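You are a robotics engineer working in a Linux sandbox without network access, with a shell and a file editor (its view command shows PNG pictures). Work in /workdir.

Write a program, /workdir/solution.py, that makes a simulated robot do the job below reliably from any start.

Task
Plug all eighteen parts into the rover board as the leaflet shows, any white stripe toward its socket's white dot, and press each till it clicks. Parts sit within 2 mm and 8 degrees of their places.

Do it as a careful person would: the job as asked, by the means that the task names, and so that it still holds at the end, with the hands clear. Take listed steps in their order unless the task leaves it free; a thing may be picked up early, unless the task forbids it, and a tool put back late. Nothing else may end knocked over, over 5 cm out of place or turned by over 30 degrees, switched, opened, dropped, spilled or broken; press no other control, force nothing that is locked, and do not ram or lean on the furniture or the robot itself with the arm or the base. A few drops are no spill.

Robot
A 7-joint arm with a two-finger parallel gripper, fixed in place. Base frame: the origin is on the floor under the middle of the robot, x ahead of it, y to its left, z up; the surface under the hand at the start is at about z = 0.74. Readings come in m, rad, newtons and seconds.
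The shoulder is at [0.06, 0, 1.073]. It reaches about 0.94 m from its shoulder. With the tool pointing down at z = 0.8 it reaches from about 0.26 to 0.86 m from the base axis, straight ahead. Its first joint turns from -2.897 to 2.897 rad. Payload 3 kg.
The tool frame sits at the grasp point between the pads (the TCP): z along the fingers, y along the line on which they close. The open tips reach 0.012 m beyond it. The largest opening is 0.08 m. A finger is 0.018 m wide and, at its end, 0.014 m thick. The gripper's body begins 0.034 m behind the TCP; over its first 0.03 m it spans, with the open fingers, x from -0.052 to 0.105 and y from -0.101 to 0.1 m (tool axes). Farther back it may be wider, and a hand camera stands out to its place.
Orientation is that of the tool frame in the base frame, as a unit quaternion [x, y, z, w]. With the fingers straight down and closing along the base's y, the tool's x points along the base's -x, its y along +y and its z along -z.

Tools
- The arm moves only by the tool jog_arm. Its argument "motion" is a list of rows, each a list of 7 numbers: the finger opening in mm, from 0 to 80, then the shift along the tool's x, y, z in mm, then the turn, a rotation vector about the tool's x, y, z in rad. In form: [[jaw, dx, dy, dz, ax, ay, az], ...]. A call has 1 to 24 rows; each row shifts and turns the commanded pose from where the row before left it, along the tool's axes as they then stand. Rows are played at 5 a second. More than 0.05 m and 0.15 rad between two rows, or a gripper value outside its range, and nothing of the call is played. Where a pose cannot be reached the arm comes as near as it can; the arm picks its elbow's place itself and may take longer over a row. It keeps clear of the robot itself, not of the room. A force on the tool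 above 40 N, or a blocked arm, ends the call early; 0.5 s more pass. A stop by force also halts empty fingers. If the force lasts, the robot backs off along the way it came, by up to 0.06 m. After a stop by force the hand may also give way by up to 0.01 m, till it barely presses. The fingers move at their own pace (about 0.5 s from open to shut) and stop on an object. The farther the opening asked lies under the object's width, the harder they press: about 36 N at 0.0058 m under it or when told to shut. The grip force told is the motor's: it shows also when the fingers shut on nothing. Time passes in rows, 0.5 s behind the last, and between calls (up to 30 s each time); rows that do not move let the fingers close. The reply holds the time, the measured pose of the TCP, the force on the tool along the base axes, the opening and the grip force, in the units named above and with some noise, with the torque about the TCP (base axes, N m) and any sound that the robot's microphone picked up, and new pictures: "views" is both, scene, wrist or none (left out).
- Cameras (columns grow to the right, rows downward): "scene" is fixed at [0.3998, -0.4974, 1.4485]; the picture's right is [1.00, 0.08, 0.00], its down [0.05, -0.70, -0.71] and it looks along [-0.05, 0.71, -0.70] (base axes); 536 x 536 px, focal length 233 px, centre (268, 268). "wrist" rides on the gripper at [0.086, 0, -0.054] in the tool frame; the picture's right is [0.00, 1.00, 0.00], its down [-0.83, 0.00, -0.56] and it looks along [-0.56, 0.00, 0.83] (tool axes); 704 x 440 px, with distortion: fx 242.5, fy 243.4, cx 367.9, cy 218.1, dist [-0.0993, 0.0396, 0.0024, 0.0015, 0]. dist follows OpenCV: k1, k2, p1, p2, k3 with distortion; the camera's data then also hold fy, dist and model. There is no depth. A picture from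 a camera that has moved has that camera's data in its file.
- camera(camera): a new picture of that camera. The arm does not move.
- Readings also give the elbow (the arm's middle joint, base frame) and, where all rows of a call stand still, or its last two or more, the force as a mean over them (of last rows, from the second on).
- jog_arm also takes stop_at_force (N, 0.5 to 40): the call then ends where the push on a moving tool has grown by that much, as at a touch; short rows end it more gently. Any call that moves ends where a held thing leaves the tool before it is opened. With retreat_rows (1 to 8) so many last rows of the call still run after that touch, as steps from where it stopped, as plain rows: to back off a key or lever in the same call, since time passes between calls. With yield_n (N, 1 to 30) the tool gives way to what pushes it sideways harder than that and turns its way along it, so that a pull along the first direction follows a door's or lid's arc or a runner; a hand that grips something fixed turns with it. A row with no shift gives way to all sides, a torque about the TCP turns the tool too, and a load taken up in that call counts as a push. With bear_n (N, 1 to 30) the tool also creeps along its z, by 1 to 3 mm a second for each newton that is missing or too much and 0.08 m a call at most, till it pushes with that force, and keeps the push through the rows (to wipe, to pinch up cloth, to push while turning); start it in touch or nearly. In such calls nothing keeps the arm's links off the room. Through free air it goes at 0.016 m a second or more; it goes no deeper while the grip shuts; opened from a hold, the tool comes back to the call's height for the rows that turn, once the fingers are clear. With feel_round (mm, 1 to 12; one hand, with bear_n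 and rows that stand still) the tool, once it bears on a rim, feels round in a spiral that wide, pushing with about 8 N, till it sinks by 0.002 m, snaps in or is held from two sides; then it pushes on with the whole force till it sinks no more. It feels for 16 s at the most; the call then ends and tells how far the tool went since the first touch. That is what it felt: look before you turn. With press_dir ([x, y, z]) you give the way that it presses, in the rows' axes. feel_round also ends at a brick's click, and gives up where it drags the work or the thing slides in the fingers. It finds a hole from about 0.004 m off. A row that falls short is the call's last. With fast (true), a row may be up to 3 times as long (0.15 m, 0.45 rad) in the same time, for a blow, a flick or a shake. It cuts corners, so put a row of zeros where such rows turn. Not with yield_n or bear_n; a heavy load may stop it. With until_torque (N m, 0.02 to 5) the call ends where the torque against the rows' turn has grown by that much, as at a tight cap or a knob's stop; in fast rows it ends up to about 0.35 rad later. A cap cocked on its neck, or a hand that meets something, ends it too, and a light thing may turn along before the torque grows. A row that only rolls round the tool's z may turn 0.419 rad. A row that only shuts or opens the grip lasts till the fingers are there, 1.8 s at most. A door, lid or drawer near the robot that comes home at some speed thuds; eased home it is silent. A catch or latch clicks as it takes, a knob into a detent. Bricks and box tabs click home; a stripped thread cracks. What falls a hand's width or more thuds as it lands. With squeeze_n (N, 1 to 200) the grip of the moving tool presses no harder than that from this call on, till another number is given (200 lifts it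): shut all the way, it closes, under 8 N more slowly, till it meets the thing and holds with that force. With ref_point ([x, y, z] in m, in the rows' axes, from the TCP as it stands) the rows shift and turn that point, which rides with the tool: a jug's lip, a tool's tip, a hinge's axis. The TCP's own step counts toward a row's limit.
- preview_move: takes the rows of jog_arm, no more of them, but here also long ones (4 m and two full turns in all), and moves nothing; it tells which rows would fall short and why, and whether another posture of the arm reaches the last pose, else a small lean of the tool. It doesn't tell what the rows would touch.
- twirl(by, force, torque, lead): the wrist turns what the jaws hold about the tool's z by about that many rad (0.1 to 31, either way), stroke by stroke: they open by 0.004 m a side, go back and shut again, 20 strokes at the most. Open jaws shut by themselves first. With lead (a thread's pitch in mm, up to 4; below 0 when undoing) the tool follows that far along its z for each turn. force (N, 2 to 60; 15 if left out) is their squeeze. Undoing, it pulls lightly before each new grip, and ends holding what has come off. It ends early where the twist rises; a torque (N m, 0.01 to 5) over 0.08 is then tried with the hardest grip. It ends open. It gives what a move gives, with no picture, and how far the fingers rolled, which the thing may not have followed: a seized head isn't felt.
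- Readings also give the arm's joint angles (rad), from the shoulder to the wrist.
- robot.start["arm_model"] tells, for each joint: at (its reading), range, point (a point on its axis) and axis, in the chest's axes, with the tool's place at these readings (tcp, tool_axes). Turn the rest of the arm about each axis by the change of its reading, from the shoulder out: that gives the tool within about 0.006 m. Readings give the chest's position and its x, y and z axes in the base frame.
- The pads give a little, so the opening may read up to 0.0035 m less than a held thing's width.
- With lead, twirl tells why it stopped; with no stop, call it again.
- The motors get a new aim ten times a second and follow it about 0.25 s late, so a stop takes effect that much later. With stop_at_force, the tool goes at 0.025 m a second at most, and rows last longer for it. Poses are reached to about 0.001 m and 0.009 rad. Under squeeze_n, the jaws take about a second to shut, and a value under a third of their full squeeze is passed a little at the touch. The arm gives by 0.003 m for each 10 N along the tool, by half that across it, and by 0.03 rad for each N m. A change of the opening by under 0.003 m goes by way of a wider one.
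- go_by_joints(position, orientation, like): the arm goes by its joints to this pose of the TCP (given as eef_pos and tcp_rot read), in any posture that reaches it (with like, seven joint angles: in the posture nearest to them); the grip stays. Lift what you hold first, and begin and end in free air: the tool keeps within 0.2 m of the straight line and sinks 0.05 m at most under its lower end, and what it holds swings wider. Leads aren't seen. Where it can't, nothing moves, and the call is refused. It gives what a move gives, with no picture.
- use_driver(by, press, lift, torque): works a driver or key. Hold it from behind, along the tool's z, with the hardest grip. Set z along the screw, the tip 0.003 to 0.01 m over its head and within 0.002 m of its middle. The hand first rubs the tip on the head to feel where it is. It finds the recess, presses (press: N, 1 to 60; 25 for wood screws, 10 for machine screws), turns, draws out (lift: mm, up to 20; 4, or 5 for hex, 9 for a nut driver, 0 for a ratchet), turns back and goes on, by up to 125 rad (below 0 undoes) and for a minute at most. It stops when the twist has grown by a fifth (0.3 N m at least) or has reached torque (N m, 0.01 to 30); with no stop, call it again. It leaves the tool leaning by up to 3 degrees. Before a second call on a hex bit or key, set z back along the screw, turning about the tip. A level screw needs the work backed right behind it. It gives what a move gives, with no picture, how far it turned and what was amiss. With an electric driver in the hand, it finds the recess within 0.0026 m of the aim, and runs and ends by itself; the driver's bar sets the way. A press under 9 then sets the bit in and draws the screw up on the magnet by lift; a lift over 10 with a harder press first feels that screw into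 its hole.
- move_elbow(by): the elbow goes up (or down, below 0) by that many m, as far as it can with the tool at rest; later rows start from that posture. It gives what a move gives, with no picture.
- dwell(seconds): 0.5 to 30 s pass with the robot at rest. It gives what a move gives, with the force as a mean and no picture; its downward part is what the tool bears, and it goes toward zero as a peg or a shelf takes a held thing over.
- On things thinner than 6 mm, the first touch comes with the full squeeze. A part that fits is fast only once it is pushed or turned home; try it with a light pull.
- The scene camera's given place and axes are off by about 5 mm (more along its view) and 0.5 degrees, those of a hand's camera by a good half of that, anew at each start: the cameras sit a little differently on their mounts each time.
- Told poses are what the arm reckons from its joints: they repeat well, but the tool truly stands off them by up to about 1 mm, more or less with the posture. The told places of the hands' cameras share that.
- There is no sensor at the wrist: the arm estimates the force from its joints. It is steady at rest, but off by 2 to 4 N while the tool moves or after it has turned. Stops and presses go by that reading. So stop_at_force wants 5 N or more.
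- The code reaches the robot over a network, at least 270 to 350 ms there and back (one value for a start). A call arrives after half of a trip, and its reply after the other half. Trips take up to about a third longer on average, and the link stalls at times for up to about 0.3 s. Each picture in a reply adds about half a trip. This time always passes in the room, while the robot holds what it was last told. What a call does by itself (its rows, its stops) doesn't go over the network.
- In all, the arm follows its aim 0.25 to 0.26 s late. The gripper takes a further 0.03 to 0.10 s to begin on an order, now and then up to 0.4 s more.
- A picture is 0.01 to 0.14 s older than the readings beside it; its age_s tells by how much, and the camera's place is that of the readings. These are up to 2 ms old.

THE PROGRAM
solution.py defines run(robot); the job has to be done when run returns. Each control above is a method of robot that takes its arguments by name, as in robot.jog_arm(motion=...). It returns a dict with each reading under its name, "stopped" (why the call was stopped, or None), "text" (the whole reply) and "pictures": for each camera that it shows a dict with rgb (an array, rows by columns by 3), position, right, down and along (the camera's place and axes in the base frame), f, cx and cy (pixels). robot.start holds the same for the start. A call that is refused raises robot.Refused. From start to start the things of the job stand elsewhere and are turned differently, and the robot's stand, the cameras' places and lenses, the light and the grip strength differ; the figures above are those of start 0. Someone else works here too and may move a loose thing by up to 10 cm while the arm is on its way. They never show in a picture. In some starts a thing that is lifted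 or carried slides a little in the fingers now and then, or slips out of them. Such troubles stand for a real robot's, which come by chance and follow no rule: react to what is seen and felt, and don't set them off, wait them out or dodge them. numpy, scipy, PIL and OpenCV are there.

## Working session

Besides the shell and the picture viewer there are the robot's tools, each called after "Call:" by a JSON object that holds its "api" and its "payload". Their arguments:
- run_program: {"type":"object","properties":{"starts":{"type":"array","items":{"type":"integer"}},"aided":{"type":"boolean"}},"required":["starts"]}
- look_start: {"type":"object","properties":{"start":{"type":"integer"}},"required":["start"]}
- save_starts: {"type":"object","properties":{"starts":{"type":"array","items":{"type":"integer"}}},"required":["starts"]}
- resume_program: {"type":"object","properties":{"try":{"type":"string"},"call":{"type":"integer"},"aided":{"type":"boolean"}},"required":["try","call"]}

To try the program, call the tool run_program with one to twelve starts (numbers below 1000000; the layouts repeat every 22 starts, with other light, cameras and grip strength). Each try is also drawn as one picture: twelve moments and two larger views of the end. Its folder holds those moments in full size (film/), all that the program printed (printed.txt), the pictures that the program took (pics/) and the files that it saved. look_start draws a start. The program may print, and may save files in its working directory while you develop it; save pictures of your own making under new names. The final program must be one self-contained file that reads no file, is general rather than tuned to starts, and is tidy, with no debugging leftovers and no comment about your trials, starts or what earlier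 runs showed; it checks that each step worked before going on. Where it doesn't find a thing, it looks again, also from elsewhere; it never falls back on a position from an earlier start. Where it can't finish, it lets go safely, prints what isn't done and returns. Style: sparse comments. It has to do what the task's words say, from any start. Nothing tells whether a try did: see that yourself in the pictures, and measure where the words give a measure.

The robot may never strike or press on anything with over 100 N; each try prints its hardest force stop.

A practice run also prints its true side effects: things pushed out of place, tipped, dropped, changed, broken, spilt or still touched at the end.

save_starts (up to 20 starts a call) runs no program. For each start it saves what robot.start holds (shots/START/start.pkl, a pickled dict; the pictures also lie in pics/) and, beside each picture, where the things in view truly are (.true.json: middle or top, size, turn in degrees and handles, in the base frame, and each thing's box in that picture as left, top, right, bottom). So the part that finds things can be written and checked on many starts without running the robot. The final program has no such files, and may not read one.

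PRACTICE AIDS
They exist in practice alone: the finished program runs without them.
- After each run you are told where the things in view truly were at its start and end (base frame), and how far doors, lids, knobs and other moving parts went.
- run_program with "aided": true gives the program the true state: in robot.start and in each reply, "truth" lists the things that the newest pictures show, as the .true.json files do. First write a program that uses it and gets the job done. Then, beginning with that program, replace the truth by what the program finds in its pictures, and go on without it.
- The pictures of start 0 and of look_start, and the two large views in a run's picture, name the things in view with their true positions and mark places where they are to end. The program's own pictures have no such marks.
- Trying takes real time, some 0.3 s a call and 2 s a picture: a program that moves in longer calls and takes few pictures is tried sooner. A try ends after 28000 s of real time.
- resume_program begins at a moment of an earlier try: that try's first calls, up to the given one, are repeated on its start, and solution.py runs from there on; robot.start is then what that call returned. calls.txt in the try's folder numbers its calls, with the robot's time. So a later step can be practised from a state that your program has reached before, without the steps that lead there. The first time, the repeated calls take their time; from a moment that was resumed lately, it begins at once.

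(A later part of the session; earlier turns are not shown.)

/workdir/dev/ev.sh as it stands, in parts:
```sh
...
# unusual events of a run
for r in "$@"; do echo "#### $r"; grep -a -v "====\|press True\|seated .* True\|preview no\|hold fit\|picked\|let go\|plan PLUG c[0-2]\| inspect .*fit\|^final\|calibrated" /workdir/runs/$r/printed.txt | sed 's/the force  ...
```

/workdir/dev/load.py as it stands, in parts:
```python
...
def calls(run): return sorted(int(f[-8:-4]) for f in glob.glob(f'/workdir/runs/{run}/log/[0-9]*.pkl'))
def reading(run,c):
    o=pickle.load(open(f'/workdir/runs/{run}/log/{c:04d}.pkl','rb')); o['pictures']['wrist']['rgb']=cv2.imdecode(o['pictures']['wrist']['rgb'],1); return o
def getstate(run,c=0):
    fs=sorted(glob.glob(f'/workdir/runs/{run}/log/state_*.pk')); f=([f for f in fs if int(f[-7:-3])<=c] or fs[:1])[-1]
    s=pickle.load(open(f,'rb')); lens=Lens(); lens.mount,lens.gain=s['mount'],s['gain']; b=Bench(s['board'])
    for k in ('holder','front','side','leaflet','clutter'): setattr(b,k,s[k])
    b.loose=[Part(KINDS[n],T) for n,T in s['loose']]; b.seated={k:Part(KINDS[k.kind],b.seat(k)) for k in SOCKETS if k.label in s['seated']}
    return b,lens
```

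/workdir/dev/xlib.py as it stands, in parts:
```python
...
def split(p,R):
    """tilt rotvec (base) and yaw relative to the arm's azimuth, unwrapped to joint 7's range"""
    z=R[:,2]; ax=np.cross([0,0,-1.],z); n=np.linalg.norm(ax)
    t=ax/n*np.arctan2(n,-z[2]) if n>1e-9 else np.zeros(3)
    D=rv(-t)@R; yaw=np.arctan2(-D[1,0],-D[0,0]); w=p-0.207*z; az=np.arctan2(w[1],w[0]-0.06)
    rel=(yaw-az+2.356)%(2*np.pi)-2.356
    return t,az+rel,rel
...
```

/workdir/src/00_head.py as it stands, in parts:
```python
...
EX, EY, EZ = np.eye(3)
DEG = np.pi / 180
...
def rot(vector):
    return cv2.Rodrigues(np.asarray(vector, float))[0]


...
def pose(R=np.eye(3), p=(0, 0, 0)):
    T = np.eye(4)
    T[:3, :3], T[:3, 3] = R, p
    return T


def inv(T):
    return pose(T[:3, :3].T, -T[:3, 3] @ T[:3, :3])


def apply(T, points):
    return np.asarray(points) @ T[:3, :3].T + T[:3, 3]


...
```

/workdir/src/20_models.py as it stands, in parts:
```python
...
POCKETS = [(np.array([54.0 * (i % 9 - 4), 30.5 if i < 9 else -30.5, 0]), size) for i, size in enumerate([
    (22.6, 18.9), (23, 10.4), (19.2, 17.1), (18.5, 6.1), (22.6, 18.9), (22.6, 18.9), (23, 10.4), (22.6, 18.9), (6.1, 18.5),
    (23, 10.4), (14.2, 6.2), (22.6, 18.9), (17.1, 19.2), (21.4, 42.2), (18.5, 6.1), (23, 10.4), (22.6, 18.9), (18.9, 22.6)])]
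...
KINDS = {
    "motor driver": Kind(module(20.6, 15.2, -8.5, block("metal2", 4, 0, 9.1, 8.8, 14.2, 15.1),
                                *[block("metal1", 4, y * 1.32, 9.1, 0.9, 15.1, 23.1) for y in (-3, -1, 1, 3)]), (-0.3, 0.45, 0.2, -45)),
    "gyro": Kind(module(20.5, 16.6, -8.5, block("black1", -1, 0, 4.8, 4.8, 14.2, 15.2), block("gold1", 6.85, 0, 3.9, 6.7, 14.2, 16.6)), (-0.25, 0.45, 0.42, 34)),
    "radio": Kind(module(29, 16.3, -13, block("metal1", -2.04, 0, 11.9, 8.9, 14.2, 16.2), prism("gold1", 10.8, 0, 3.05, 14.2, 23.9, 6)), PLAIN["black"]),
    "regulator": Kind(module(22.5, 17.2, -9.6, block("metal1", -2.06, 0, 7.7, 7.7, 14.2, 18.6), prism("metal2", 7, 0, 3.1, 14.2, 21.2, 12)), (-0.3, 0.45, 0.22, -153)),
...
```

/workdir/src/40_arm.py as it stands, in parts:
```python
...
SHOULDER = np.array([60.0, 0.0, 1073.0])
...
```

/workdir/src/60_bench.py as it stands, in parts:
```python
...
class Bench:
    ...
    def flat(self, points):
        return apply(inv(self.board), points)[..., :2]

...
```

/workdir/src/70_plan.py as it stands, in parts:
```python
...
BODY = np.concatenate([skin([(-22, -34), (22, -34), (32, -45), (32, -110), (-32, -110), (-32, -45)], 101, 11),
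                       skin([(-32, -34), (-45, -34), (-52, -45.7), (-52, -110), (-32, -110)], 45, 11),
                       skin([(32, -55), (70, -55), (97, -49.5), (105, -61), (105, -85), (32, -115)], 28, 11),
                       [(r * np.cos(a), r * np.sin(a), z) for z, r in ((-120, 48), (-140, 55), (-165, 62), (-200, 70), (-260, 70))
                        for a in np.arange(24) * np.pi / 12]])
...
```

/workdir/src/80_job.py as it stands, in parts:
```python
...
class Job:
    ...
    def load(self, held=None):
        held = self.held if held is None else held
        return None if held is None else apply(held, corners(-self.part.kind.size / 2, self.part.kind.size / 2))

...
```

View /workdir/runs/018_start2/film.png

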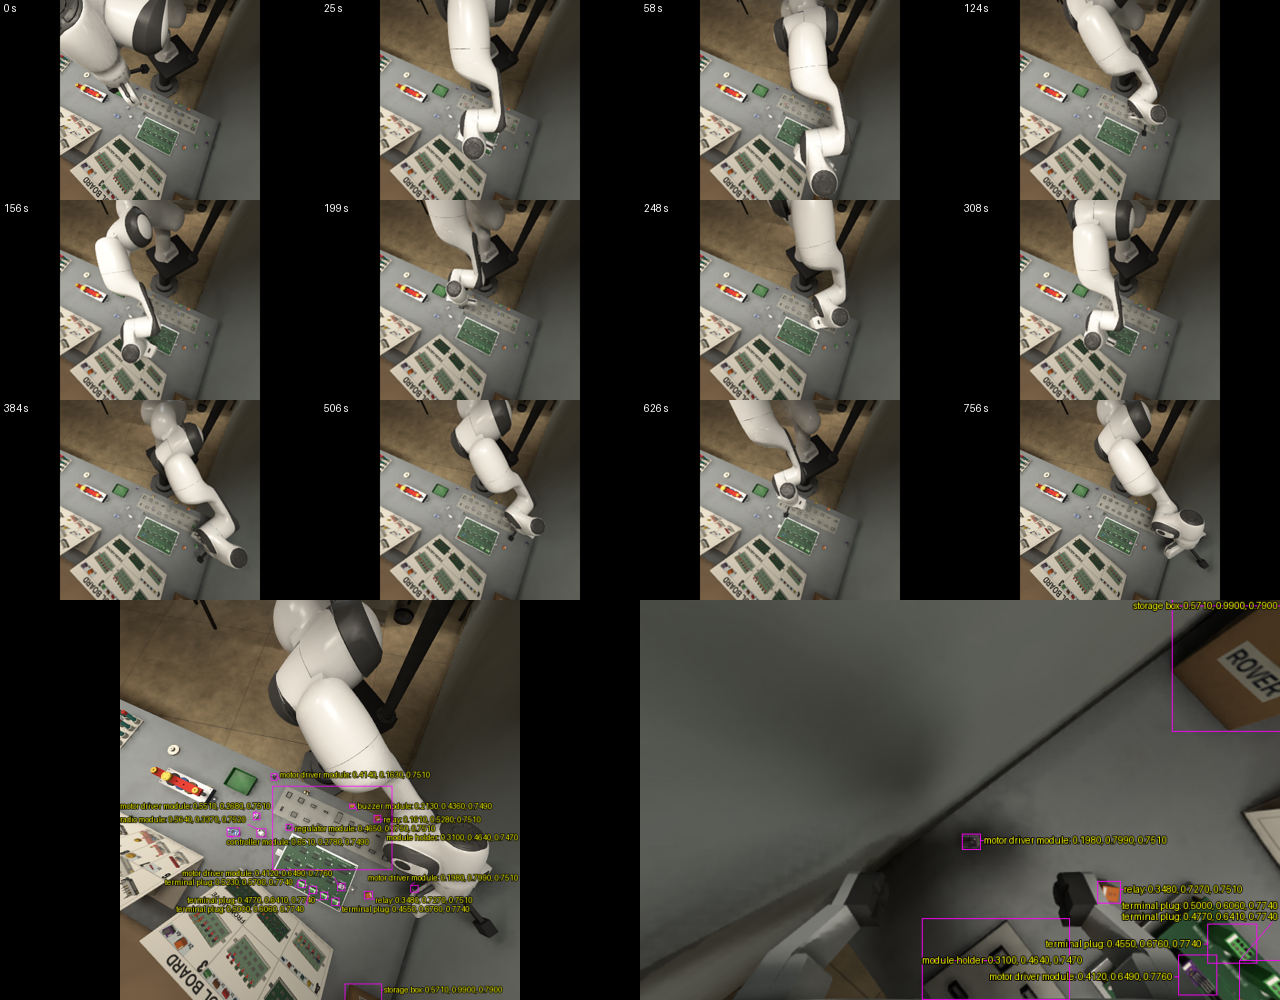

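```bash
cd /workdir; sed -n 2p runs/018_start3/printed.txt | cut -c1-700; awk '/^\[3[0-5][0-9] /' runs/018_start3/printed.txt | cut -c1-200 | head -50; ls runs/018_start3/log | awk '$1>="0325" && $1<="0352"' | tr '\n' ' '
```

```text
[30 84s r533] survey 18 holder [  -1. -176.    7.] [   5. -294.] [-384. -120.] [ 40.3 114.9] relay [ -66. -253.    8.] tilt 90 fit 0.79; relay [-204. -259.    7.] tilt 90 fit 0.78; motor driver [-213.  -81.    7.] tilt 93 fit 0.36; gyro [157. -84.   7.] tilt 169 fit 0.59; red fuse [ 280. -125.   15.] tilt 178 fit 0.74; brown fuse [ 226. -277.    2.] tilt 90 fit 0.94; motor driver [  72. -102.    8.] tilt 93 fit 0.47; terminal plug [ -51. -103.   13.] tilt 52 fit 0.84 MISSING Counter()
[307 705s r1050]  picked w 15.2/16.0
[308 709s r1055]  hold fit 0.19 [-0.   0.4 -0.5  0.1 -1.3  1.3] w 15.2 truth d[-0.6  0.1 -0.2] tilt 0
[324 733s r1074]  press True 7.5/0 6.9/0 6.0/1 5.8/2 5.5/4 4.8/6 3.7/8 3.7/8 3.5/10 3.5/9 1.0/6* 1.0/4 1.0/1 xy [0.1 0.1]
[326 737s r1077]  seated DRIVE 1 True 1 [ 0.1 -0.3  1.   0.4  1.4  1.2] truth d[-1.1  0.3 -0.1] tilt 1
[326 737s r1077] ==== DRIVE 2
[330 752s r1089]  inspect [  89. -211.   21.] motor driver [  89. -212.   21.] tilt 2 fit 0.58 truth d[-1.  -0.1 -0.3] tilt 1 9
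[331 752s r1090]  plan PLUG c0.4 axx slant 0 pick 2 goal 0 lv1 hold 0.59 -> [-63.   0.  35.] tilt 0 
[341 774s r1103]  holder rise 6.0
[342 780s r1109]  holder rise 6.0
[343 785s r1114]    ! stopped in row 19: the held thing left the tool; the command ['stopped in row 19: the held thing left the tool; the commanded pose is now the measured one'] [  87.6 -212.6   38.4
[344 787s r1117]  picked w 8.6/20.6
[345 791s r1120]    ! stopped in row 13: the force on the tool passed its limit at [] [  30.9 -142.6   66.8] [ 0.8 -1.3  2.3] [ 1.3  0.4 -0.4  2.4  0.3  0.4 -1. ]
[346 792s r1121]  let go 40.4/-3 38.4/1 63.9/-4 66.8/2 65.7/2
0326.pkl 0327.pkl 0328.pkl 0330.pkl 0333.pkl 0341.pkl 0342.pkl 0343.pkl 0348.pkl 0351.pkl 
```

```bash
cd /workdir; cat dev/x_wedge.py; cat dev/v.py; ls shots/3 shots/3/pics; python3 - <<'E'
import json,glob
for s in range(20):
    f=glob.glob(f'/workdir/shots/{s}/pics/*wrist*.true.json')+glob.glob(f'/workdir/shots/{s}/pics/*scene*.true.json')
    if s==3:
        d=json.load(open(f[1])); print(type(d)); print(json.dumps(d)[:900])
E
```

```text
import pickle
np.set_printoptions(precision=2,suppress=True,linewidth=200)
def run(robot):
    arm=Arm(robot); arm.jaw=0; T0=arm.T.copy()
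    def say(k): print(k,arm.T[:3,3]-T0[:3,3],arm.force,arm.reading['moment'],'%.1f'%arm.opening,[l for l in arm.reading['text'].split('\n') if 'heard' in l],[(t['name'][:8],t['centre'],t['tilt'],t['yaw']) for t in arm.reading.get('truth',[]) if 'holder' in t['name'] or 'driver' in t['name'] and norm(np.array(t['centre'])*1000-T0[:3,3])<50],flush=True)
    arm.wait(3,squeeze_n=200)
    def about(v,lift): return shifted(T0@pose(p=19*EZ)@pose(rot(np.array(v)*DEG))@pose(p=-19*EZ),lift*EZ)
    for v,l in (((0,0,0),4),((0,0,10),4),((0,0,-10),4),((0,0,0),10),((0,0,0),3),((0,15,0),5),((0,-15,0),5),((0,0,0),10),((0,0,0),3),((0,30,0),6),((0,-30,0),6),((0,0,0),14)):
        arm.move(about(v,l)); arm.wait(2,look=True); say((v,l))
from load import *
run=sys.argv[1]; ims=[]
have=sorted(int(f[-8:-4]) for f in glob.glob(f'/workdir/runs/{run}/log/0*.pkl')+glob.glob(f'/workdir/runs/{run}/log/1*.pkl'))
for c in sys.argv[2:]:
    c=min(have,key=lambda h:abs(h-int(c)-.1))
    o=pickle.load(open(f'/workdir/runs/{run}/log/{c:04d}.pkl','rb'))
    im=cv2.imdecode(o['pictures']['wrist']['rgb'],1)[...,::-1].copy()
    im=(np.clip(im/np.percentile(im,98),0,1)**.7*255).astype(np.uint8)
    cv2.putText(im,str(c),(5,20),0,.7,(0,255,255),2); ims.append(im)
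cv2.imwrite('/tmp/v.jpg',grid(ims,2))
shots/3:
pics
start.pkl

shots/3/pics:
000_scene.json
000_scene.png
000_scene.true.json
000_wrist.json
000_wrist.png
000_wrist.true.json
<class 'dict'>
{"time_s": 0.0, "things": [{"name": "controller module", "centre": [0.283, 0.456, 0.756], "size": [0.046, 0.019, 0.018], "yaw": 168.0, "tilt": 0, "foot_top_z": [0.747, 0.765], "box": [188, 342, 199, 347]}, {"name": "gyro module", "centre": [0.48, 0.313, 0.747], "size": [0.021, 0.017, 0.017], "yaw": 152.0, "tilt": 169, "foot_top_z": [0.737, 0.758]}, {"name": "radio module", "centre": [0.588, 0.227, 0.752], "size": [0.03, 0.017, 0.025], "yaw": 173.0, "tilt": 0, "foot_top_z": [0.74, 0.765], "box": [269, 364, 277, 371]}, {"name": "regulator module", "centre": [0.311, 0.241, 0.751], "size": [0.023, 0.018, 0.022], "yaw": -96.0, "tilt": 0, "foot_top_z": [0.74, 0.762]}, {"name": "motor driver module", "centre": [0.42, 0.375, 0.748], "size": [0.021, 0.016, 0.023], "yaw": -66.0, "tilt": 90, "foot_top_z": [0.74, 0.756]}, {"name": "motor driver module", "centre": [0.336, 0.302, 0.761], "size": [0.02
```

```bash
cd /workdir/dev; python3 v.py 018_start3 328 333 341 342 343 348
```

```text
(no output)
```

View /tmp/v.jpg

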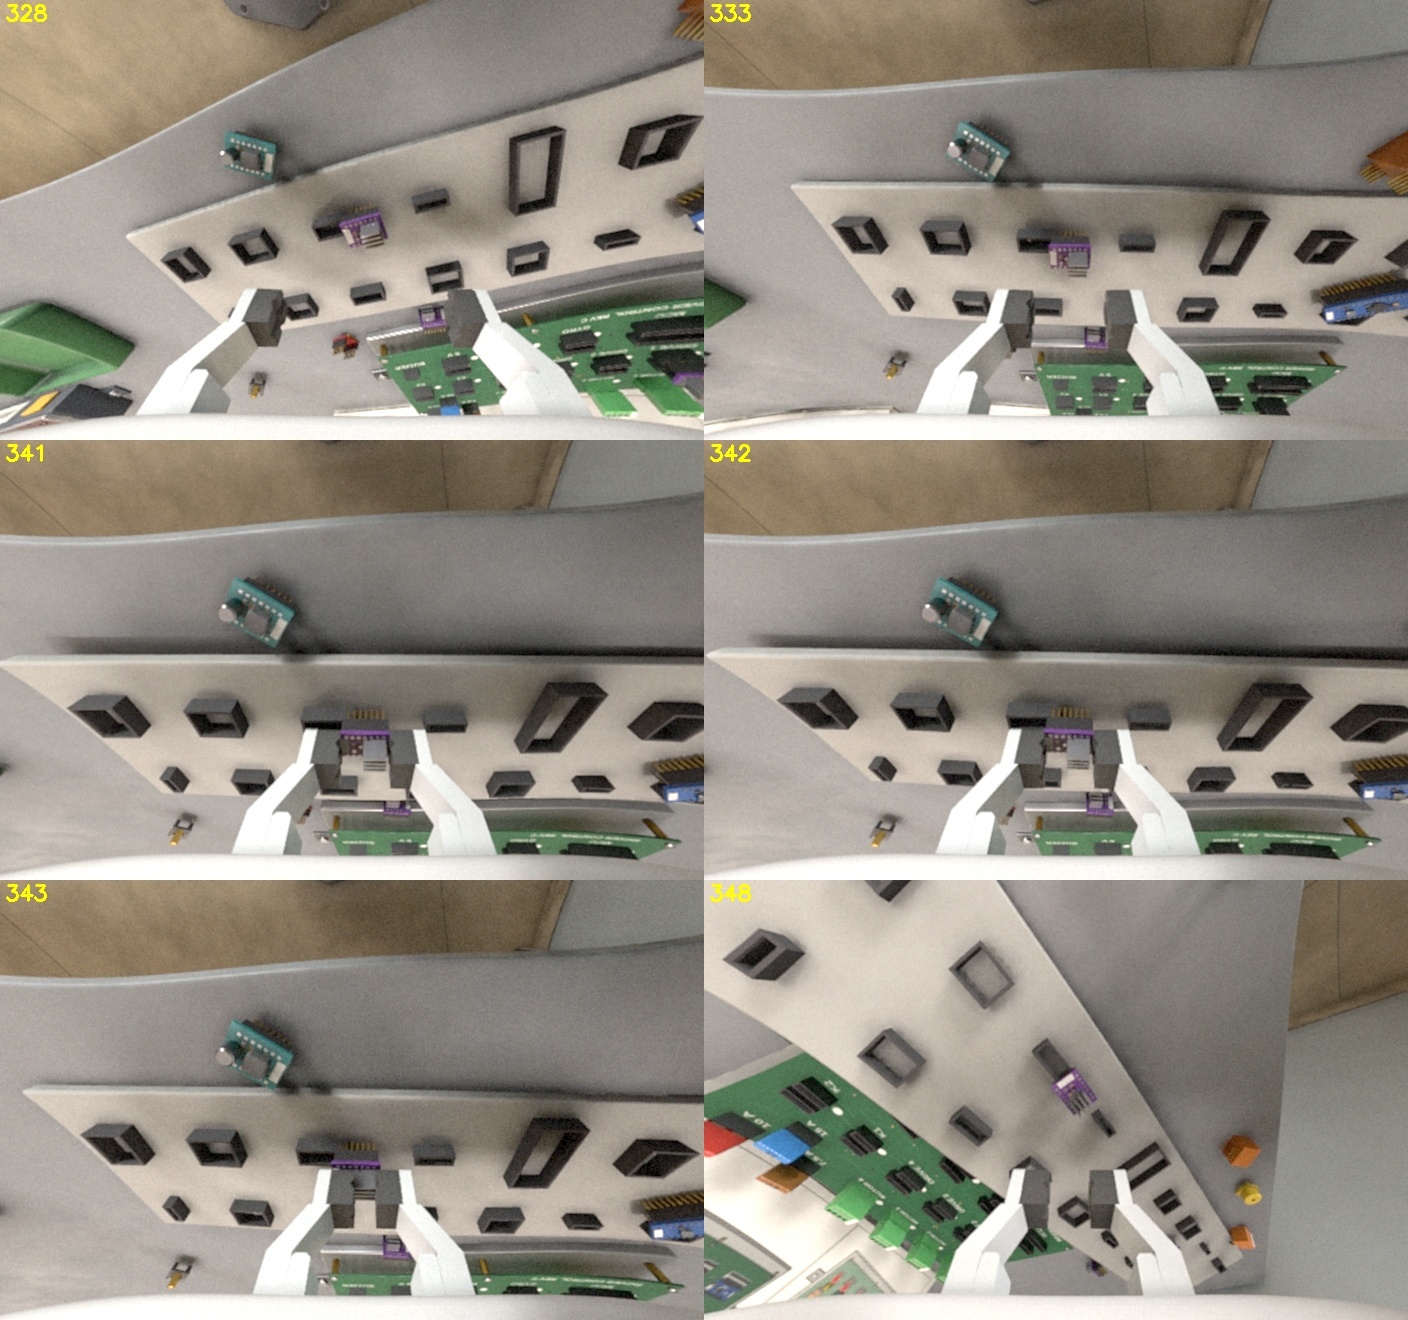

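```bash
cd /workdir/dev; cat > a_tmp.py <<'E'
from load import *
import json
for s in range(20):
    th={}
    for f in glob.glob(f'/workdir/shots/{s}/pics/*.true.json'):
        for t in json.load(open(f))['things']: th[t['name'],tuple(t['centre'])]=t
    H=[t for t in th.values() if 'holder' in t['name']]
    if not H: print(s,'no holder'); continue
    H=H[0]
    T=pose(rot(EZ*H['yaw']*DEG),np.array(H['centre'])*1000)
    out=[]
    for t in th.values():
        n=t['name'].replace(' module','')
        if n in KINDS or 'fuse' in n:
            p=apply(inv(T),np.array(t['centre'])*1000)
            if abs(p[0])<255 and abs(p[1])<70:
                d=min((p[:2]-a[:2] for a,_ in POCKETS),key=norm)
                if abs(d[0])<22 and abs(d[1])<20: out.append('%s d%s yaw %d tilt %d foot %d'%(n[:9],d.round(),(t['yaw']-H['yaw']+90)%180-90,t['tilt'],t['foot_top_z'][0]*1000-740))
    print(s,'; '.join(out))
print(H)
E
python3 a_tmp.py; awk '/^\[(79[5-9]|80[0-9]|81[0-9]) /' /workdir/runs/018_start13/printed.txt | cut -c1-170
```

```text
0 no holder
1 no holder
2 no holder
3 no holder
4 no holder
5 no holder
6 no holder
7 no holder
8 no holder
9 no holder
10 no holder
11 no holder
12 no holder
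13 no holder
14 no holder
15 no holder
16 no holder
17 no holder
18 no holder
19 no holder
[]
[801 1839s r1854]  inspect [ -61. -194.   17.] buzzer [ -61. -195.   16.] tilt 0 fit 0.99 truth d[-0.3  1.   0.5] tilt 0 6
[802 1839s r1854]  plan PLUG c0.0 axy slant 0 pick 0 goal 0 lv1 hold 0.75 -> [105. -50.  33.] tilt 0 
[810 1855s r1863]  holder rise 4.0
[811 1860s r1867]  holder rise 4.0
[812 1866s r1872]  holder rise 4.0
[813 1872s r1877]  holder rise 2.0
[814 1874s r1878]  picked w 13.8/15.5
[815 1877s r1881]  hold fit 0.47 [ 0.1  0.5  0.8  0.3  3.5 -0.2] w 13.8 truth d[-0.4  0.3  0.7] tilt 1
```

```bash
cd /workdir/dev; python3 - <<'E'
import json,glob
for f in glob.glob('/workdir/shots/3/pics/*.true.json'):
    print(f,[t['name'] for t in json.load(open(f))['things']])
E
cat > a_tmp.py <<'E'
from load import *
for r in sorted(glob.glob('/workdir/runs/0*_start*')):
    r=r.split('/')[-1]
    print(r,end=' ')
E
python3 a_tmp.py; ls /workdir/runs/006_start16 | head; ls /workdir/dev
```

```text
/workdir/shots/3/pics/000_wrist.true.json ['controller module', 'gyro module', 'radio module', 'regulator module', 'motor driver module', 'motor driver module', 'relay', 'terminal plug', 'terminal plug', 'terminal plug', 'terminal plug', 'brown fuse', 'red fuse', 'blue fuse', 'thumb nut', 'scrap tray']
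/workdir/shots/3/pics/000_scene.true.json ['controller module', 'gyro module', 'radio module', 'regulator module', 'motor driver module', 'motor driver module', 'relay', 'terminal plug', 'terminal plug', 'terminal plug', 'terminal plug', 'brown fuse', 'red fuse', 'blue fuse', 'thumb nut', 'scrap tray']
002_start2 003_start0 004_start0 005_start13 005_start14 005_start16 005_start17 005_start3 005_start5 006_start13 006_start14 006_start16 006_start17 006_start3 006_start5 007_start0 008_start0 009_start16 010_start16 011_start16 012_start16 012_start3 013_start16 014_start16 015_start3 016_start3 017_start3 018_start0 018_start1 018_start13 018_start14 018_start17 018_start2 018_start3 018_start5 calls.txt
film
film.png
log.pkl
pics
printed.txt
solution.py
a_tmp.py
build.py
cal.pkl
cal0.pkl
calib0.py
calib1.py
cam.py
crops.py
ed.py
ev.sh
fitboard.py
fitparts.py
fitparts2.py
load.py
mont.py
ref.pkl
t_bench.py
t_board.py
t_cal.py
t_hull.py
t_ins.py
t_ins2.py
t_mem.py
t_mosaic.py
t_plan.py
t_rank.py
t_rec.py
t_ref.py
t_rough.py
t_show.py
t_survey.py
t_view.py
trace.py
v.py
x_collect.py
x_depth.py
x_edge.py
x_insert.py
x_probe.py
x_wedge.py
xlib.py
```

```bash
cd /workdir/dev; cat > a_tmp.py <<'E'
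from load import *
for r in ('018_start0','018_start1','018_start2','018_start3','018_start5','018_start13','018_start14','018_start17'):
    b,l=getstate(r); print(r,b.flat(SHOULDER).round(),b.board[:3,3].round(),np.degrees(np.arctan2(b.board[1,0],b.board[0,0])).round())
b,l=getstate('018_start1',275)
for c in calls('018_start1'):
    if 262<c<290:
        o=reading('018_start1',c); T=pose(Rotation.from_quat(o['tcp_rot']).as_matrix(),np.array(o['eef_pos'])*1000)
        print(c,b.flat(T[:3,3]).round(),T[2,3].round()-740,'z',(T[:3,2]@b.board[:3,:3]),'x',T[:3,0]@b.board[:3,:3],'elbow',b.flat(np.array(o['elbow'])*1000).round(),o['elbow'][2],o['joint angles'])
E
python3 a_tmp.py; awk '/^\[(26[0-9]|27[0-9]|28[0-9]) /' /workdir/runs/018_start1/printed.txt | cut -c1-200; python3 v.py 018_start1 264 273 284 286
```

```text
018_start0 [ 268. -692.] [504. 595. 761.] -58.0
018_start1 [ 149. -616.] [503. 454. 762.] -58.0
018_start2 [ 257. -643.] [468. 560. 762.] -58.0
018_start3 [ 197. -606.] [468. 489. 762.] -58.0
018_start5 [ 221. -703.] [538. 561. 762.] -58.0
018_start13 [ 152. -598.] [676.  15. 762.] -103.0
018_start14 [ 173. -715.] [574. 526. 762.] -58.0
018_start17 [ 306. -632.] [431. 596. 762.] -58.0
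264 [ 194. -213.] 49.0 z [-0.7   0.   -0.71] x [-0.71  0.03  0.7 ] elbow [ 146. -407.] 1.324 [0.787, 0.464, -0.557, 2.416, 1.166, 1.11, 0.305]
272 [ 195. -213.] 32.0 z [-0.7   0.   -0.71] x [-0.71  0.03  0.7 ] elbow [ 142. -393.] 1.3119 [0.789, 0.524, -0.553, 2.393, 1.208, 1.117, 0.269]
275 [-289. -251.] 61.0 z [-0.03  0.38 -0.92] x [-0.02 -0.92 -0.38] elbow [ -76. -547.] 1.2992 [2.011, 0.579, -0.539, 2.278, -0.265, 0.119, 1.29]
279 [-290. -251.] 69.0 z [-0.02  0.27 -0.96] x [-0.   -0.96 -0.27] elbow [ -52. -519.] 1.3109 [1.808, 0.51, -0.347, 2.248, -0.187, 0.236, 1.134]
283 [-292. -138.] 45.0 z [-0.17  0.22 -0.96] x [ 0.49 -0.83 -0.28] elbow [ -23. -416.] 1.266 [1.258, 0.684, 0.031, 1.993, -0.192, 0.188, 0.361]
[261 631s r965]  inspect [ 188. -213.   13.] terminal plug [ 188. -213.   13.] tilt 90 fit 1.06 truth d[-0.2  0.5 -0.4] tilt 90 12
[262 631s r970]  plan move c4.4 axx slant 45 pick 45 goal 40c lv1 hold 0.65 -> [-292. -239.   10.] tilt 5 
[273 662s r986]  picked w 22.0/22.5
[275 670s r994]    ! stopped in row 5: the force on the tool passed its limit at  [] [-289.2 -250.7   60.7] [ 1.4 -2.6  0.6] [ 2.   0.6 -0.5  2.3 -0.3  0.1  1.3]
[276 672s r995]    ! stopped in row 1: the force on the tool passed its limit at  [] [-291.1 -250.6   60.7] [  2.2 -10.    5.8] [ 2.   0.6 -0.5  2.3 -0.3  0.1  1.3]
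[278 673s r996]  PUT AWAY
[279 677s r1001]    ! stopped in row 3: the force on the tool passed its limit at  [] [-290.4 -250.8   68.8] [  1.9 -17.6  11.5] [ 1.8  0.5 -0.3  2.2 -0.2  0.2  1.1]
[282 680s r1004]  PUT AWAY
```

View /workdir/runs/018_start1/film.png

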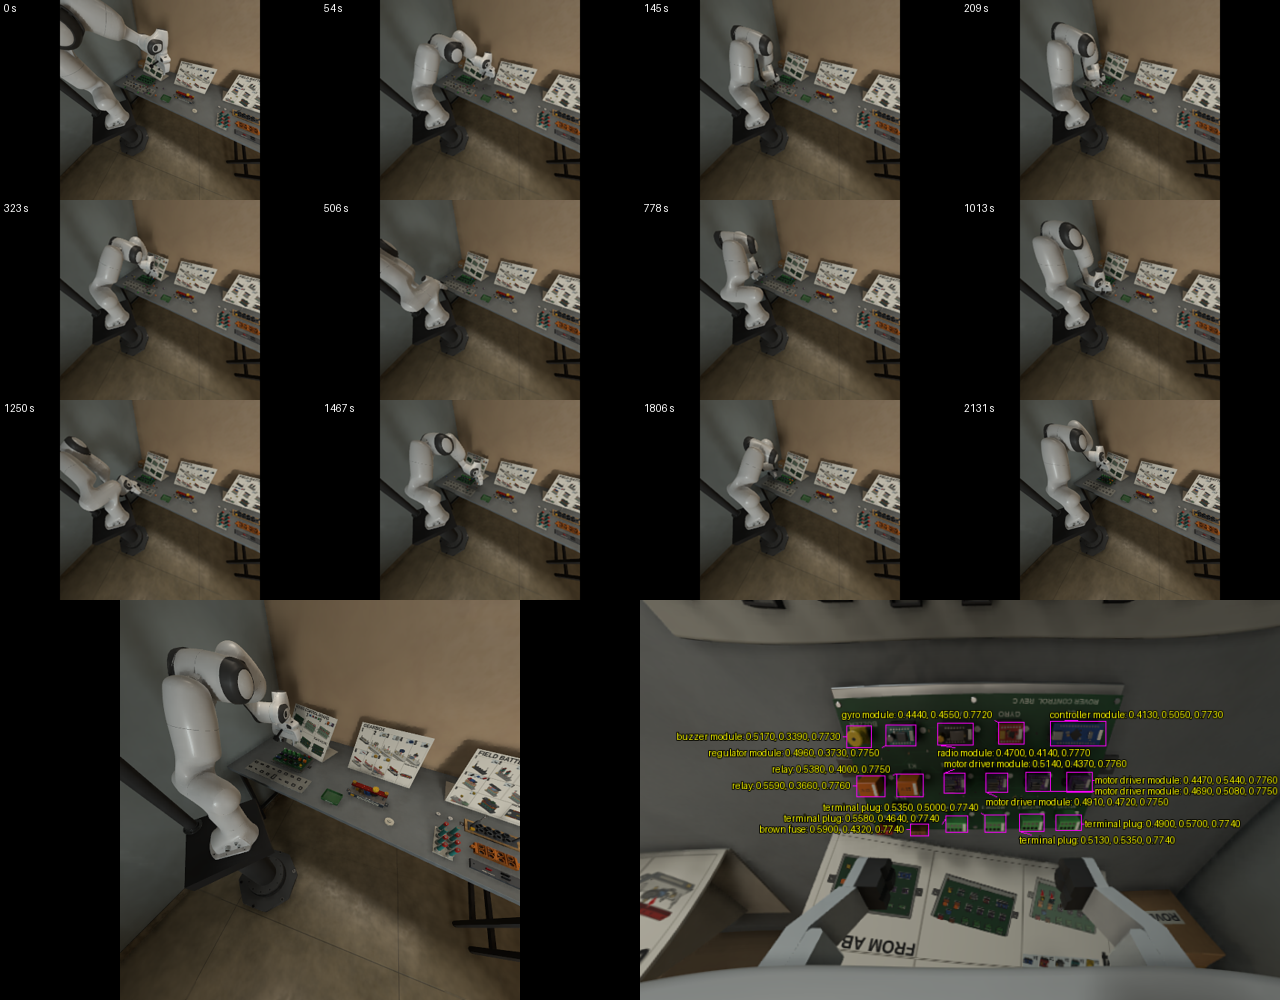

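```bash
cd /workdir/dev; python3 v.py 018_start1 275 279 283 294; grep -a -A12 "force stop\|hardest" /workdir/runs/018_start1/printed.txt | head -5; cat > a_tmp.py <<'E'
from load import *
b,l=getstate('018_start1',275); print(b.side,b.front)
for r in ('018_start0','018_start2','018_start3','018_start5','018_start13','018_start14','018_start17','018_start1'):
    b,l=getstate(r); m=[]
    for c in calls(r):
        o=pickle.load(open(f'/workdir/runs/{r}/log/{c:04d}.pkl','rb')); T=pose(Rotation.from_quat(o['tcp_rot']).as_matrix(),np.array(o['eef_pos'])*1000)
        P=b.flat(apply(T,BODY)); k=P[:,0].argmin(); m.append((P[k,0].round(),P[k,1].round(),c))
    print(r,sorted(m)[:4])
E
python3 a_tmp.py | sed 's/np.float64//g'
```

```text
(array([-384., -120.]), array([-1.,  0.])) (array([   5., -294.]), array([ 0., -1.]))
018_start0 [((-393.0), (-217.0), 282), ((-393.0), (-175.0), 789), ((-393.0), (-142.0), 953), ((-392.0), (-248.0), 955)]
018_start2 [((-398.0), (-188.0), 337), ((-394.0), (-192.0), 315), ((-393.0), (-242.0), 244), ((-392.0), (-111.0), 162)]
018_start3 [((-368.0), (-316.0), 1184), ((-368.0), (-312.0), 526), ((-368.0), (-205.0), 1175), ((-368.0), (-96.0), 1174)]
018_start5 [((-395.0), (-260.0), 477), ((-394.0), (-293.0), 679), ((-389.0), (-206.0), 681), ((-388.0), (-136.0), 678)]
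018_start13 [((-394.0), (-180.0), 404), ((-393.0), (-350.0), 232), ((-392.0), (-260.0), 228), ((-391.0), (-284.0), 215)]
018_start14 [((-394.0), (-243.0), 241), ((-393.0), (-114.0), 494), ((-392.0), (-181.0), 246), ((-391.0), (-75.0), 337)]
018_start17 [((-394.0), (-119.0), 1469), ((-393.0), (-122.0), 895), ((-393.0), (-122.0), 1503), ((-393.0), (-122.0), 1537)]
018_start1 [((-393.0), (-184.0), 293), ((-392.0), (-158.0), 298), ((-392.0), (-23.0), 704), ((-391.0), (-282.0), 279)]
```

View /tmp/v.jpg

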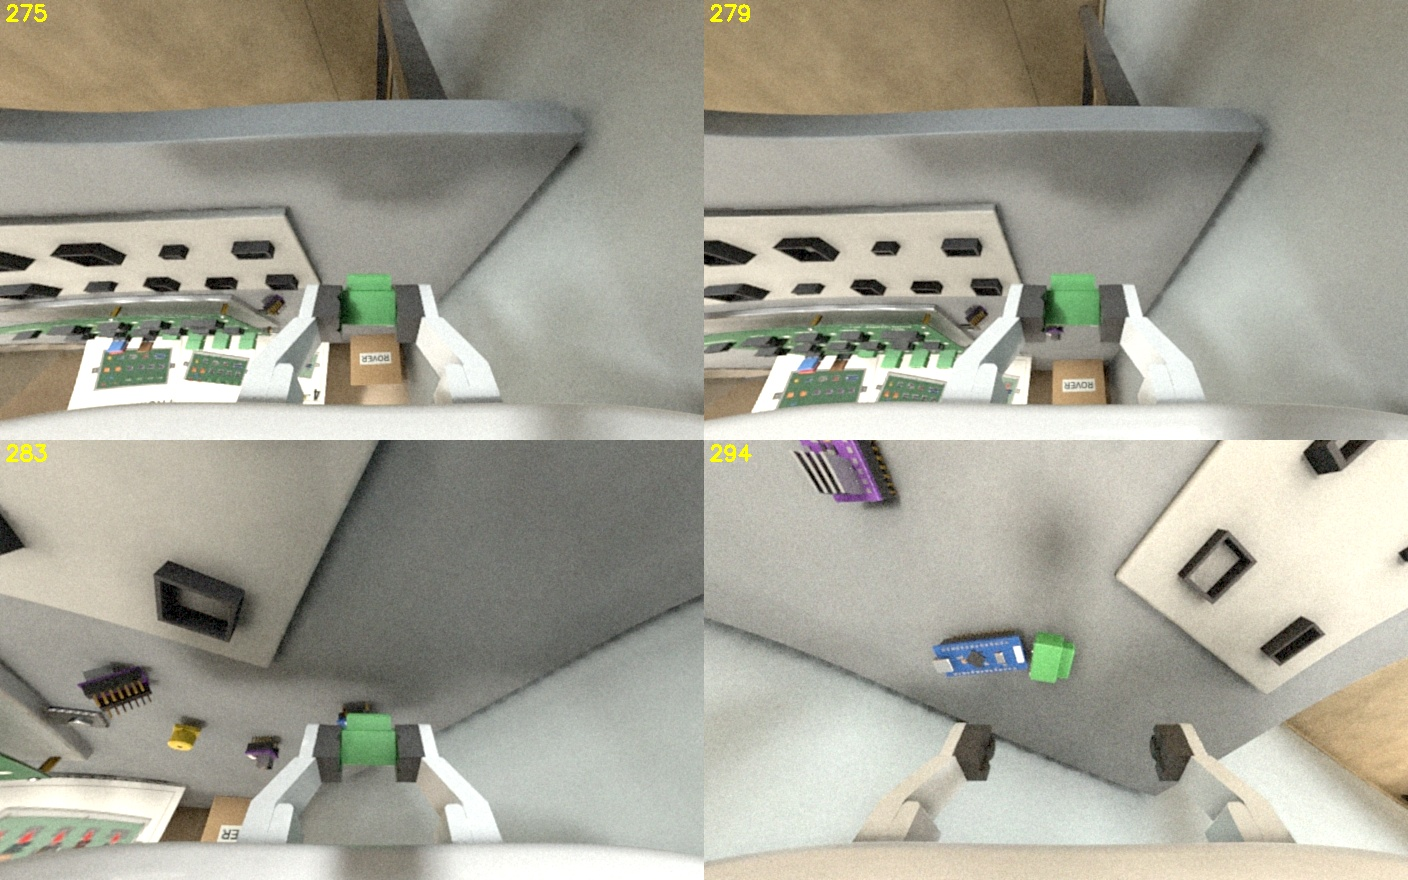

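```bash
cd /workdir; awk '/^\[(70[0-9]|71[0-9]|7[2-9][0-9]|80[0-9]|81[0-2]) /' runs/018_start1/printed.txt | cut -c1-230; echo; grep -ah "press False" runs/018_start{0,2,5,13,14,17}/printed.txt | cut -c1-200; for s in 0 1 5 13 14; do grep -a "^final" runs/018_start$s/printed.txt | sed 's/final//; s/ tilt /,/g; s/  */ /g' | cut -c1-700; done
```

```text
[701 1662s r1690]  inspect [-316.  -92.    9.] controller [-316.  -92.    9.] tilt 1 fit 0.76 truth d[0.3 1.  0.3] tilt 0 4
[702 1662s r1692]  plan PLUG c1.0 axx slant 20 pick 21 goal 20 lv1 hold 0.93 -> [-91. -50.  32.] tilt 0 
[712 1685s r1702]  picked w 44.8/45.2
[714 1695s r1709]  hold fit 0.59 [-0.  -1.1 -1.9  3.1  2.2  6.2] w 44.8 truth d[ 0.8  0.3 -0.2] tilt 2
[737 1731s r1735]  press False 8.6/0 7.6/2 7.4/4 7.2/6 7.0/9 6.8/11 6.8/11 5.7/12 5.2/13 3.9/12 3.5/11 3.5/13 3.3/15 3.2/14 2.7/16 2.6/15 2.5/17 2.5/7 2.5/4 2.5/2 xy [ 1.4 -0.6]
[739 1735s r1739]  hold fit 0.56 [-0.  -0.4  0.1 -0.3  0.3  0.8] w 44.8 truth d[1.7 0.2 0.7] tilt 8
[761 1769s r1759]  press False 7.5/0 6.4/0 5.7/2 5.7/4 5.7/7 5.7/10 5.7/11 5.6/13 5.5/14 4.9/15 4.1/13 3.7/15 3.5/15 3.2/17 3.0/17 2.6/18 2.6/8 2.7/4 2.7/2 xy [ 0.  -0.5]
[763 1773s r1764]  hold fit 0.64 [-0.  -0.1 -0.6  0.5 -0.7  2.3] w 44.8 truth d[ 2.1  0.4 -0.2] tilt 9
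[766 1778s r1767]  PUT AWAY
[770 1788s r1776]  let go 69.3/3 43.8/4 29.1/0 24.7/-2 23.7/3
[776 1808s r1788]  inspect [-184.  -74.   12.] controller [-182.  -75.    9.] tilt 1 fit 0.72 truth d[ 0.5  0.6 -0. ] tilt 0 4
[777 1808s r1789]  plan PLUG c0.0 axy slant 0 pick 1 goal 0 lv1 hold 0.55 -> [-91. -50.  32.] tilt 0 
[785 1829s r1798]  picked w 17.9/18.6
[786 1832s r1802]  hold fit 0.46 [ 0.1  0.4 -0.6  0.8  0.6  0.1] w 17.9 truth d[-0.1 -0.2 -0. ] tilt 1
[801 1855s r1817]  press True 7.7/0 6.7/2 5.9/3 5.6/5 5.2/6 4.9/9 4.7/10 3.6/10 3.5/10 1.3/9* 1.2/5 1.2/2 xy [0.6 0. ]
[803 1859s r1819]  seated MCU True 1 [ 0.7 -0.1  1.8 -0.7 -0.4  0.1] truth d[0.2 1.1 0.6] tilt 0
[803 1859s r1819] ==== GYRO
[807 1875s r1831]  inspect [ 108. -127.   15.] gyro [ 109. -127.   15.] tilt 1 fit 0.84 truth d[-0.2  0.6 -0.3] tilt 0 3
[808 1875s r1833]  plan PLUG c0.0 axy slant 0 pick 1 goal 0 lv1 hold 0.58 -> [-32. -50.  32.] tilt 0 

[47 154s r562]  press False  xy [-3.3 -0.4]
[51 162s r572]  press False  xy [-6.5  1.2]
[56 171s r581]  press False  xy [-3.9 -0.4]
[909 2188s r2071]  press False 7.8/0 6.8/0 6.5/3 6.4/5 6.4/7 6.3/9 6.3/11 6.1/11 6.1/13 5.9/14 5.9/15 5.9/17 5.9/9 6.2/4 6.6/2 xy [0.4 1.1]
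[932 2225s r2090]  press False 8.2/0 6.7/1 6.2/3 6.1/6 6.0/8 6.0/8 6.0/8 5.9/10 5.9/12 5.9/14 5.8/15 5.8/16 5.8/17 6.1/9 5.8/5 6.0/3 6.0/3 6.6/1 xy [ 1.7 -0.6]
 MOTOR 1 [-1.4 -0.6 -0.6],1 | MOTOR 2 [-0.7 -0.2 0.4],3 | MOTOR 3 [-1.3 -0.2 0.4],1 | MOTOR 4 [-0.6 0.2 0.4],2 | 7.5 A [-1.3 1. 1. ],0 | 10 A | 15 A | DRIVE 1 [-0.5 -0.9 1. ],2 | DRIVE 2 [-0.7 0. 1. ],1 | DRIVE 3 [-0.5 -0.5 -0. ],1 | DRIVE 4 [-0.6 0.4 -0. ],2 | K1 [-1. 0.2 1.5],2 | K2 [-0.5 0.8 1.5],1 | MCU [-0.4 0.1 0.7],1 | GYRO [-0.6 -0.2 1.2],1 | RADIO [-1. 0. 0.6],1 | 5 V [-1.3 0.8 1.9],1 | BUZZER [-0. 0.8 0.5],1
 MOTOR 1 [ 0.1 -0.1 0.4],1 | MOTOR 2 [-0. 0.8 0.4],2 | MOTOR 3 [-0.7 0.8 0.4],0 | MOTOR 4 [0. 1.2 0.4],2 | 7.5 A [0.2 1.5 1. ],0 | 10 A | 15 A | DRIVE 1 [-0.7 0.7 0.9],1 | DRIVE 2 [-0.5 0.2 -0.1],3 | DRIVE 3 [-0.4 -0.3 -0.1],5 | DRIVE 4 [-0.5 0.5 0.9],6 | K1 [-0.4 1.2 0.4],0 | K2 [-0.4 0.9 1.4],1 | MCU [0.2 1.1 0.6],0 | GYRO [0.1 0.8 0.2],1 | RADIO [-0.4 1.1 1.5],0 | 5 V [0.2 1.3 0.9],1 | BUZZER [0.1 1. 0.4],5
 MOTOR 1 [ 0.4 -1. 0.4],3 | MOTOR 2 [ 0.3 -0.1 0.4],2 | MOTOR 3 [0.2 0.8 0.4],0 | MOTOR 4 [0.4 0.3 0.4],1 | 7.5 A [-0.4 1.2 -0. ],0 | 10 A | 15 A | DRIVE 1 [-0.4 -0.3 0.9],1 | DRIVE 2 [0.4 0.1 0.9],3 | DRIVE 3 [ 0.6 -0.4 -0.1],3 | DRIVE 4 [ 0.4 0.5 -0.1],0 | K1 [-0. 0.4 0.4],0 | K2 [0.5 1. 0.4],1 | MCU [0.6 0.2 0.6],0 | GYRO [ 0.5 -0.1 1.2],2 | RADIO [0. 0.2 1.5],0 | 5 V [0.6 0.4 1.9],1 | BUZZER [0.5 0.2 0.4],5
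 MOTOR 1 [-1.1 0.3 0.4],1 | MOTOR 2 [-1.1 0.6 0.4],1 | MOTOR 3 [-0.1 1.2 0.4],1 | MOTOR 4 [ 0.1 0.6 -0.6],0 | 7.5 A [-1. 0.5 -0. ],4 | 10 A | 15 A | DRIVE 1 [-0.7 0.1 0.9],0 | DRIVE 2 [-0.7 0.5 -0.1],2 | DRIVE 3 [-0.7 0.8 0.9],1 | DRIVE 4 [-0.8 1.1 -0.1],0 | K1 [-0.6 0.9 0.4],2 | K2 [-0.6 0.8 0.4],1 | MCU [0.8 0.3 1.6],1 | GYRO [0.2 0.3 1.2],1 | RADIO [-0.7 1. 1.5],2 | 5 V [-0.4 0.7 1.9],1 | BUZZER [-0.4 0.6 0.4],4
 MOTOR 1 [ 0.9 -1. -0.7],2 | MOTOR 2 [ 0.2 -1. -0.7],3 | MOTOR 3 [ 1. -0.6 0.3],2 | MOTOR 4 [ 0.3 -0.5 0.3],1 | 7.5 A [ 0.4 -0.2 0.9],1 | 10 A | 15 A | DRIVE 1 [ 1. -0.8 0.9],1 | DRIVE 2 [ 0.3 -0.7 -0.1],0 | DRIVE 3 [ 1. -0.3 0.9],1 | DRIVE 4 [ 1.2 -0.8 -0.1],2 | K1 [0.5 0.4 0.4],1 | K2 [ 1.3 -0.4 0.4],2 | MCU [ 1.4 -1.2 0.6],2 | GYRO [ 0.4 -0.9 1.1],1 | RADIO [ 1.3 -0.3 0.5],1 | 5 V [ 0.5 -0.4 -0.2],1 | BUZZER [1. 0.2 0.4],6
```

```bash
cd /workdir/dev; cat > a_tmp.py <<'E'
import re,glob,collections,numpy as np
D=collections.defaultdict(list)
for f in glob.glob('/workdir/runs/018_*/printed.txt'):
    L=open(f,errors='replace').read().split('\n'); fin=[l for l in L if l.startswith('final')][0]
    F={m[0]:(float(m[1].split()[2]),int(m[2])) for m in re.findall(r'(?:final|\|) ([A-Z0-9. ]+?) \[([^\]]*)\] tilt (\d+)',fin)}
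    lab=None; ax=None; P={}
    for l in L:
        if '====' in l: lab=l.split('==== ')[1]
        if 'plan PLUG' in l: ax=re.search(r'(ax. slant \d+)',l)[1]
        if 'hold fit' in l:
            m=re.search(r'truth d\[([^\]]*)\] tilt (\d+)',l); hd=float(m[1].split()[2]) if m else np.nan
        if 'press True' in l:
            st=re.findall(r'(-?[\d.]+)/(-?\d+)(\*?)',l); k=[i for i,s in enumerate(st) if s[2]][0]
            P[lab]=(float(st[k-1][0]),float(st[k][0]),float(st[-1][0]),hd,ax)
    for lab,p in P.items():
        if lab in F and abs(F[lab][0])<4: D[lab.split()[0] if lab[0] not in 'K' else 'K'].append((*p,*F[lab]))
for k,v in D.items():
    a=np.array([(*r[:4],*r[5:]) for r in v]); print(k,len(v),'before %.1f at %.1f end %.1f hold dz %.1f truth %.2f+-%.2f  truth-end %.2f+-%.2f'%(*np.nanmean(a[:,:4],0),a[:,4].mean(),a[:,4].std(),(a[:,4]-a[:,2]).mean(),(a[:,4]-a[:,2]).std()))
    if k in('DRIVE','5','BUZZER','RADIO','K'): print('   ',' | '.join('%.1f>%.1f>%.1f %s z%.1f t%d'%(*r[:3],r[4].replace(' slant ',''),r[5],r[6]) for r in v))
E
python3 a_tmp.py
```

```text
MOTOR 32 before 2.9 at 1.0 end 0.8 hold dz -0.5 truth 0.18+-0.40  truth-end -0.61+-0.66
K 14 before 2.8 at 1.1 end 1.0 hold dz -0.2 truth 0.70+-0.48  truth-end -0.26+-0.99
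    1.6>1.2>0.7 axy0 z0.4 t1 | 2.1>0.0>0.0 axy0 z0.4 t1 | 2.5>1.0>0.9 axy0 z1.5 t2 | 3.0>1.1>1.0 axy0 z1.5 t1 | 4.6>2.4>2.3 axx0 z0.4 t0 | 5.0>2.1>1.9 axy0 z0.4 t1 | -0.4>-1.4>-1.4 axy0 z0.4 t2 | 3.3>1.5>1.4 axx0 z0.4 t1 | 3.5>2.1>2.0 axx5 z1.4 t2 | 2.6>0.4>0.3 axy0 z0.4 t1 | 2.6>0.5>0.4 axy0 z0.4 t0 | 2.9>1.5>1.5 axy0 z1.4 t1 | 4.2>2.3>2.2 axy0 z0.4 t1 | 2.2>0.3>0.3 axy10 z0.4 t2
MCU 7 before 3.2 at 1.1 end 1.0 hold dz -0.1 truth 0.76+-0.35  truth-end -0.29+-0.52
DRIVE 24 before 2.7 at 1.0 end 0.8 hold dz -0.4 truth 0.50+-0.49  truth-end -0.32+-0.79
    1.8>-0.0>-0.2 axy0 z0.9 t1 | 2.7>0.8>0.7 axy5 z1.0 t2 | 2.8>1.0>0.9 axy0 z1.0 t1 | 2.5>0.2>0.0 axy0 z-0.0 t1 | 3.0>0.9>0.8 axy0 z-0.0 t2 | 3.5>1.5>1.5 axy0 z0.9 t1 | 1.6>-0.8>-0.9 axx0 z0.9 t3 | 1.5>0.6>0.2 axy0 z-0.1 t3 | 3.2>0.4>0.4 axy0 z-0.1 t0 | 2.0>0.4>0.4 axy0 z0.9 t0 | 1.7>0.7>0.6 axx0 z-0.1 t2 | 3.1>1.5>1.4 axy0 z0.9 t1 | 0.5>-1.1>-1.1 axy0 z-0.1 t0 | 4.1>2.5>2.5 axx0 z0.9 t5 | 2.6>1.5>1.1 axy0 z0.9 t5 | 3.5>2.0>1.9 axy0 z0.9 t4 | 4.3>2.2>2.0 axy0 z0.9 t1 | 2.3>2.0>1.1 axy0 z-0.1 t3 | 1.5>0.5>0.2 axy0 z-0.1 t5 | 3.8>2.1>2.0 axy0 z0.9 t6 | 3.4>1.3>1.2 axy0 z0.9 t1 | 2.9>0.9>0.8 axy0 z-0.1 t0 | 4.4>2.2>2.0 axy0 z0.9 t1 | 2.0>1.2>0.2 axx0 z-0.1 t2
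7.5 6 before 2.7 at 0.8 end 0.7 hold dz -0.5 truth 0.47+-0.50  truth-end -0.23+-1.09
BUZZER 6 before 2.3 at 0.8 end 0.5 hold dz -0.1 truth 0.42+-0.04  truth-end -0.10+-0.74
    3.2>2.1>1.6 axx30 z0.5 t1 | 2.5>0.4>0.3 axy0 z0.4 t5 | 1.0>0.3>-0.0 axy0 z0.4 t4 | 0.8>-0.1>-0.6 axy45 z0.4 t1 | 2.6>0.5>0.4 axy0 z0.4 t5 | 3.7>1.4>1.4 axy10 z0.4 t6
GYRO 6 before 2.6 at 0.4 end 0.2 hold dz 0.3 truth 0.83+-0.49  truth-end 0.58+-0.84
RADIO 6 before 2.8 at 1.0 end 0.8 hold dz 0.4 truth 1.18+-0.45  truth-end 0.40+-0.46
    2.2>-0.1>-0.1 axy0 z0.6 t1 | 3.5>1.9>1.7 axy0 z1.5 t0 | 2.5>0.8>0.8 axy0 z1.5 t2 | 3.5>1.0>0.8 axy0 z1.5 t3 | 2.8>0.7>0.7 axy0 z1.5 t0 | 2.4>1.6>0.8 axy0 z0.5 t1
5 6 before 3.1 at 1.3 end 1.2 hold dz -0.1 truth 1.20+-0.78  truth-end -0.03+-1.02
    3.0>1.2>1.1 axy0 z1.9 t1 | 2.7>1.3>1.3 axy0 z1.9 t1 | 2.1>0.6>0.5 axy0 z1.9 t1 | 4.0>1.7>1.6 axy0 z0.8 t0 | 3.3>1.8>1.7 axy0 z0.9 t1 | 3.7>1.2>1.2 axy0 z-0.2 t1
```

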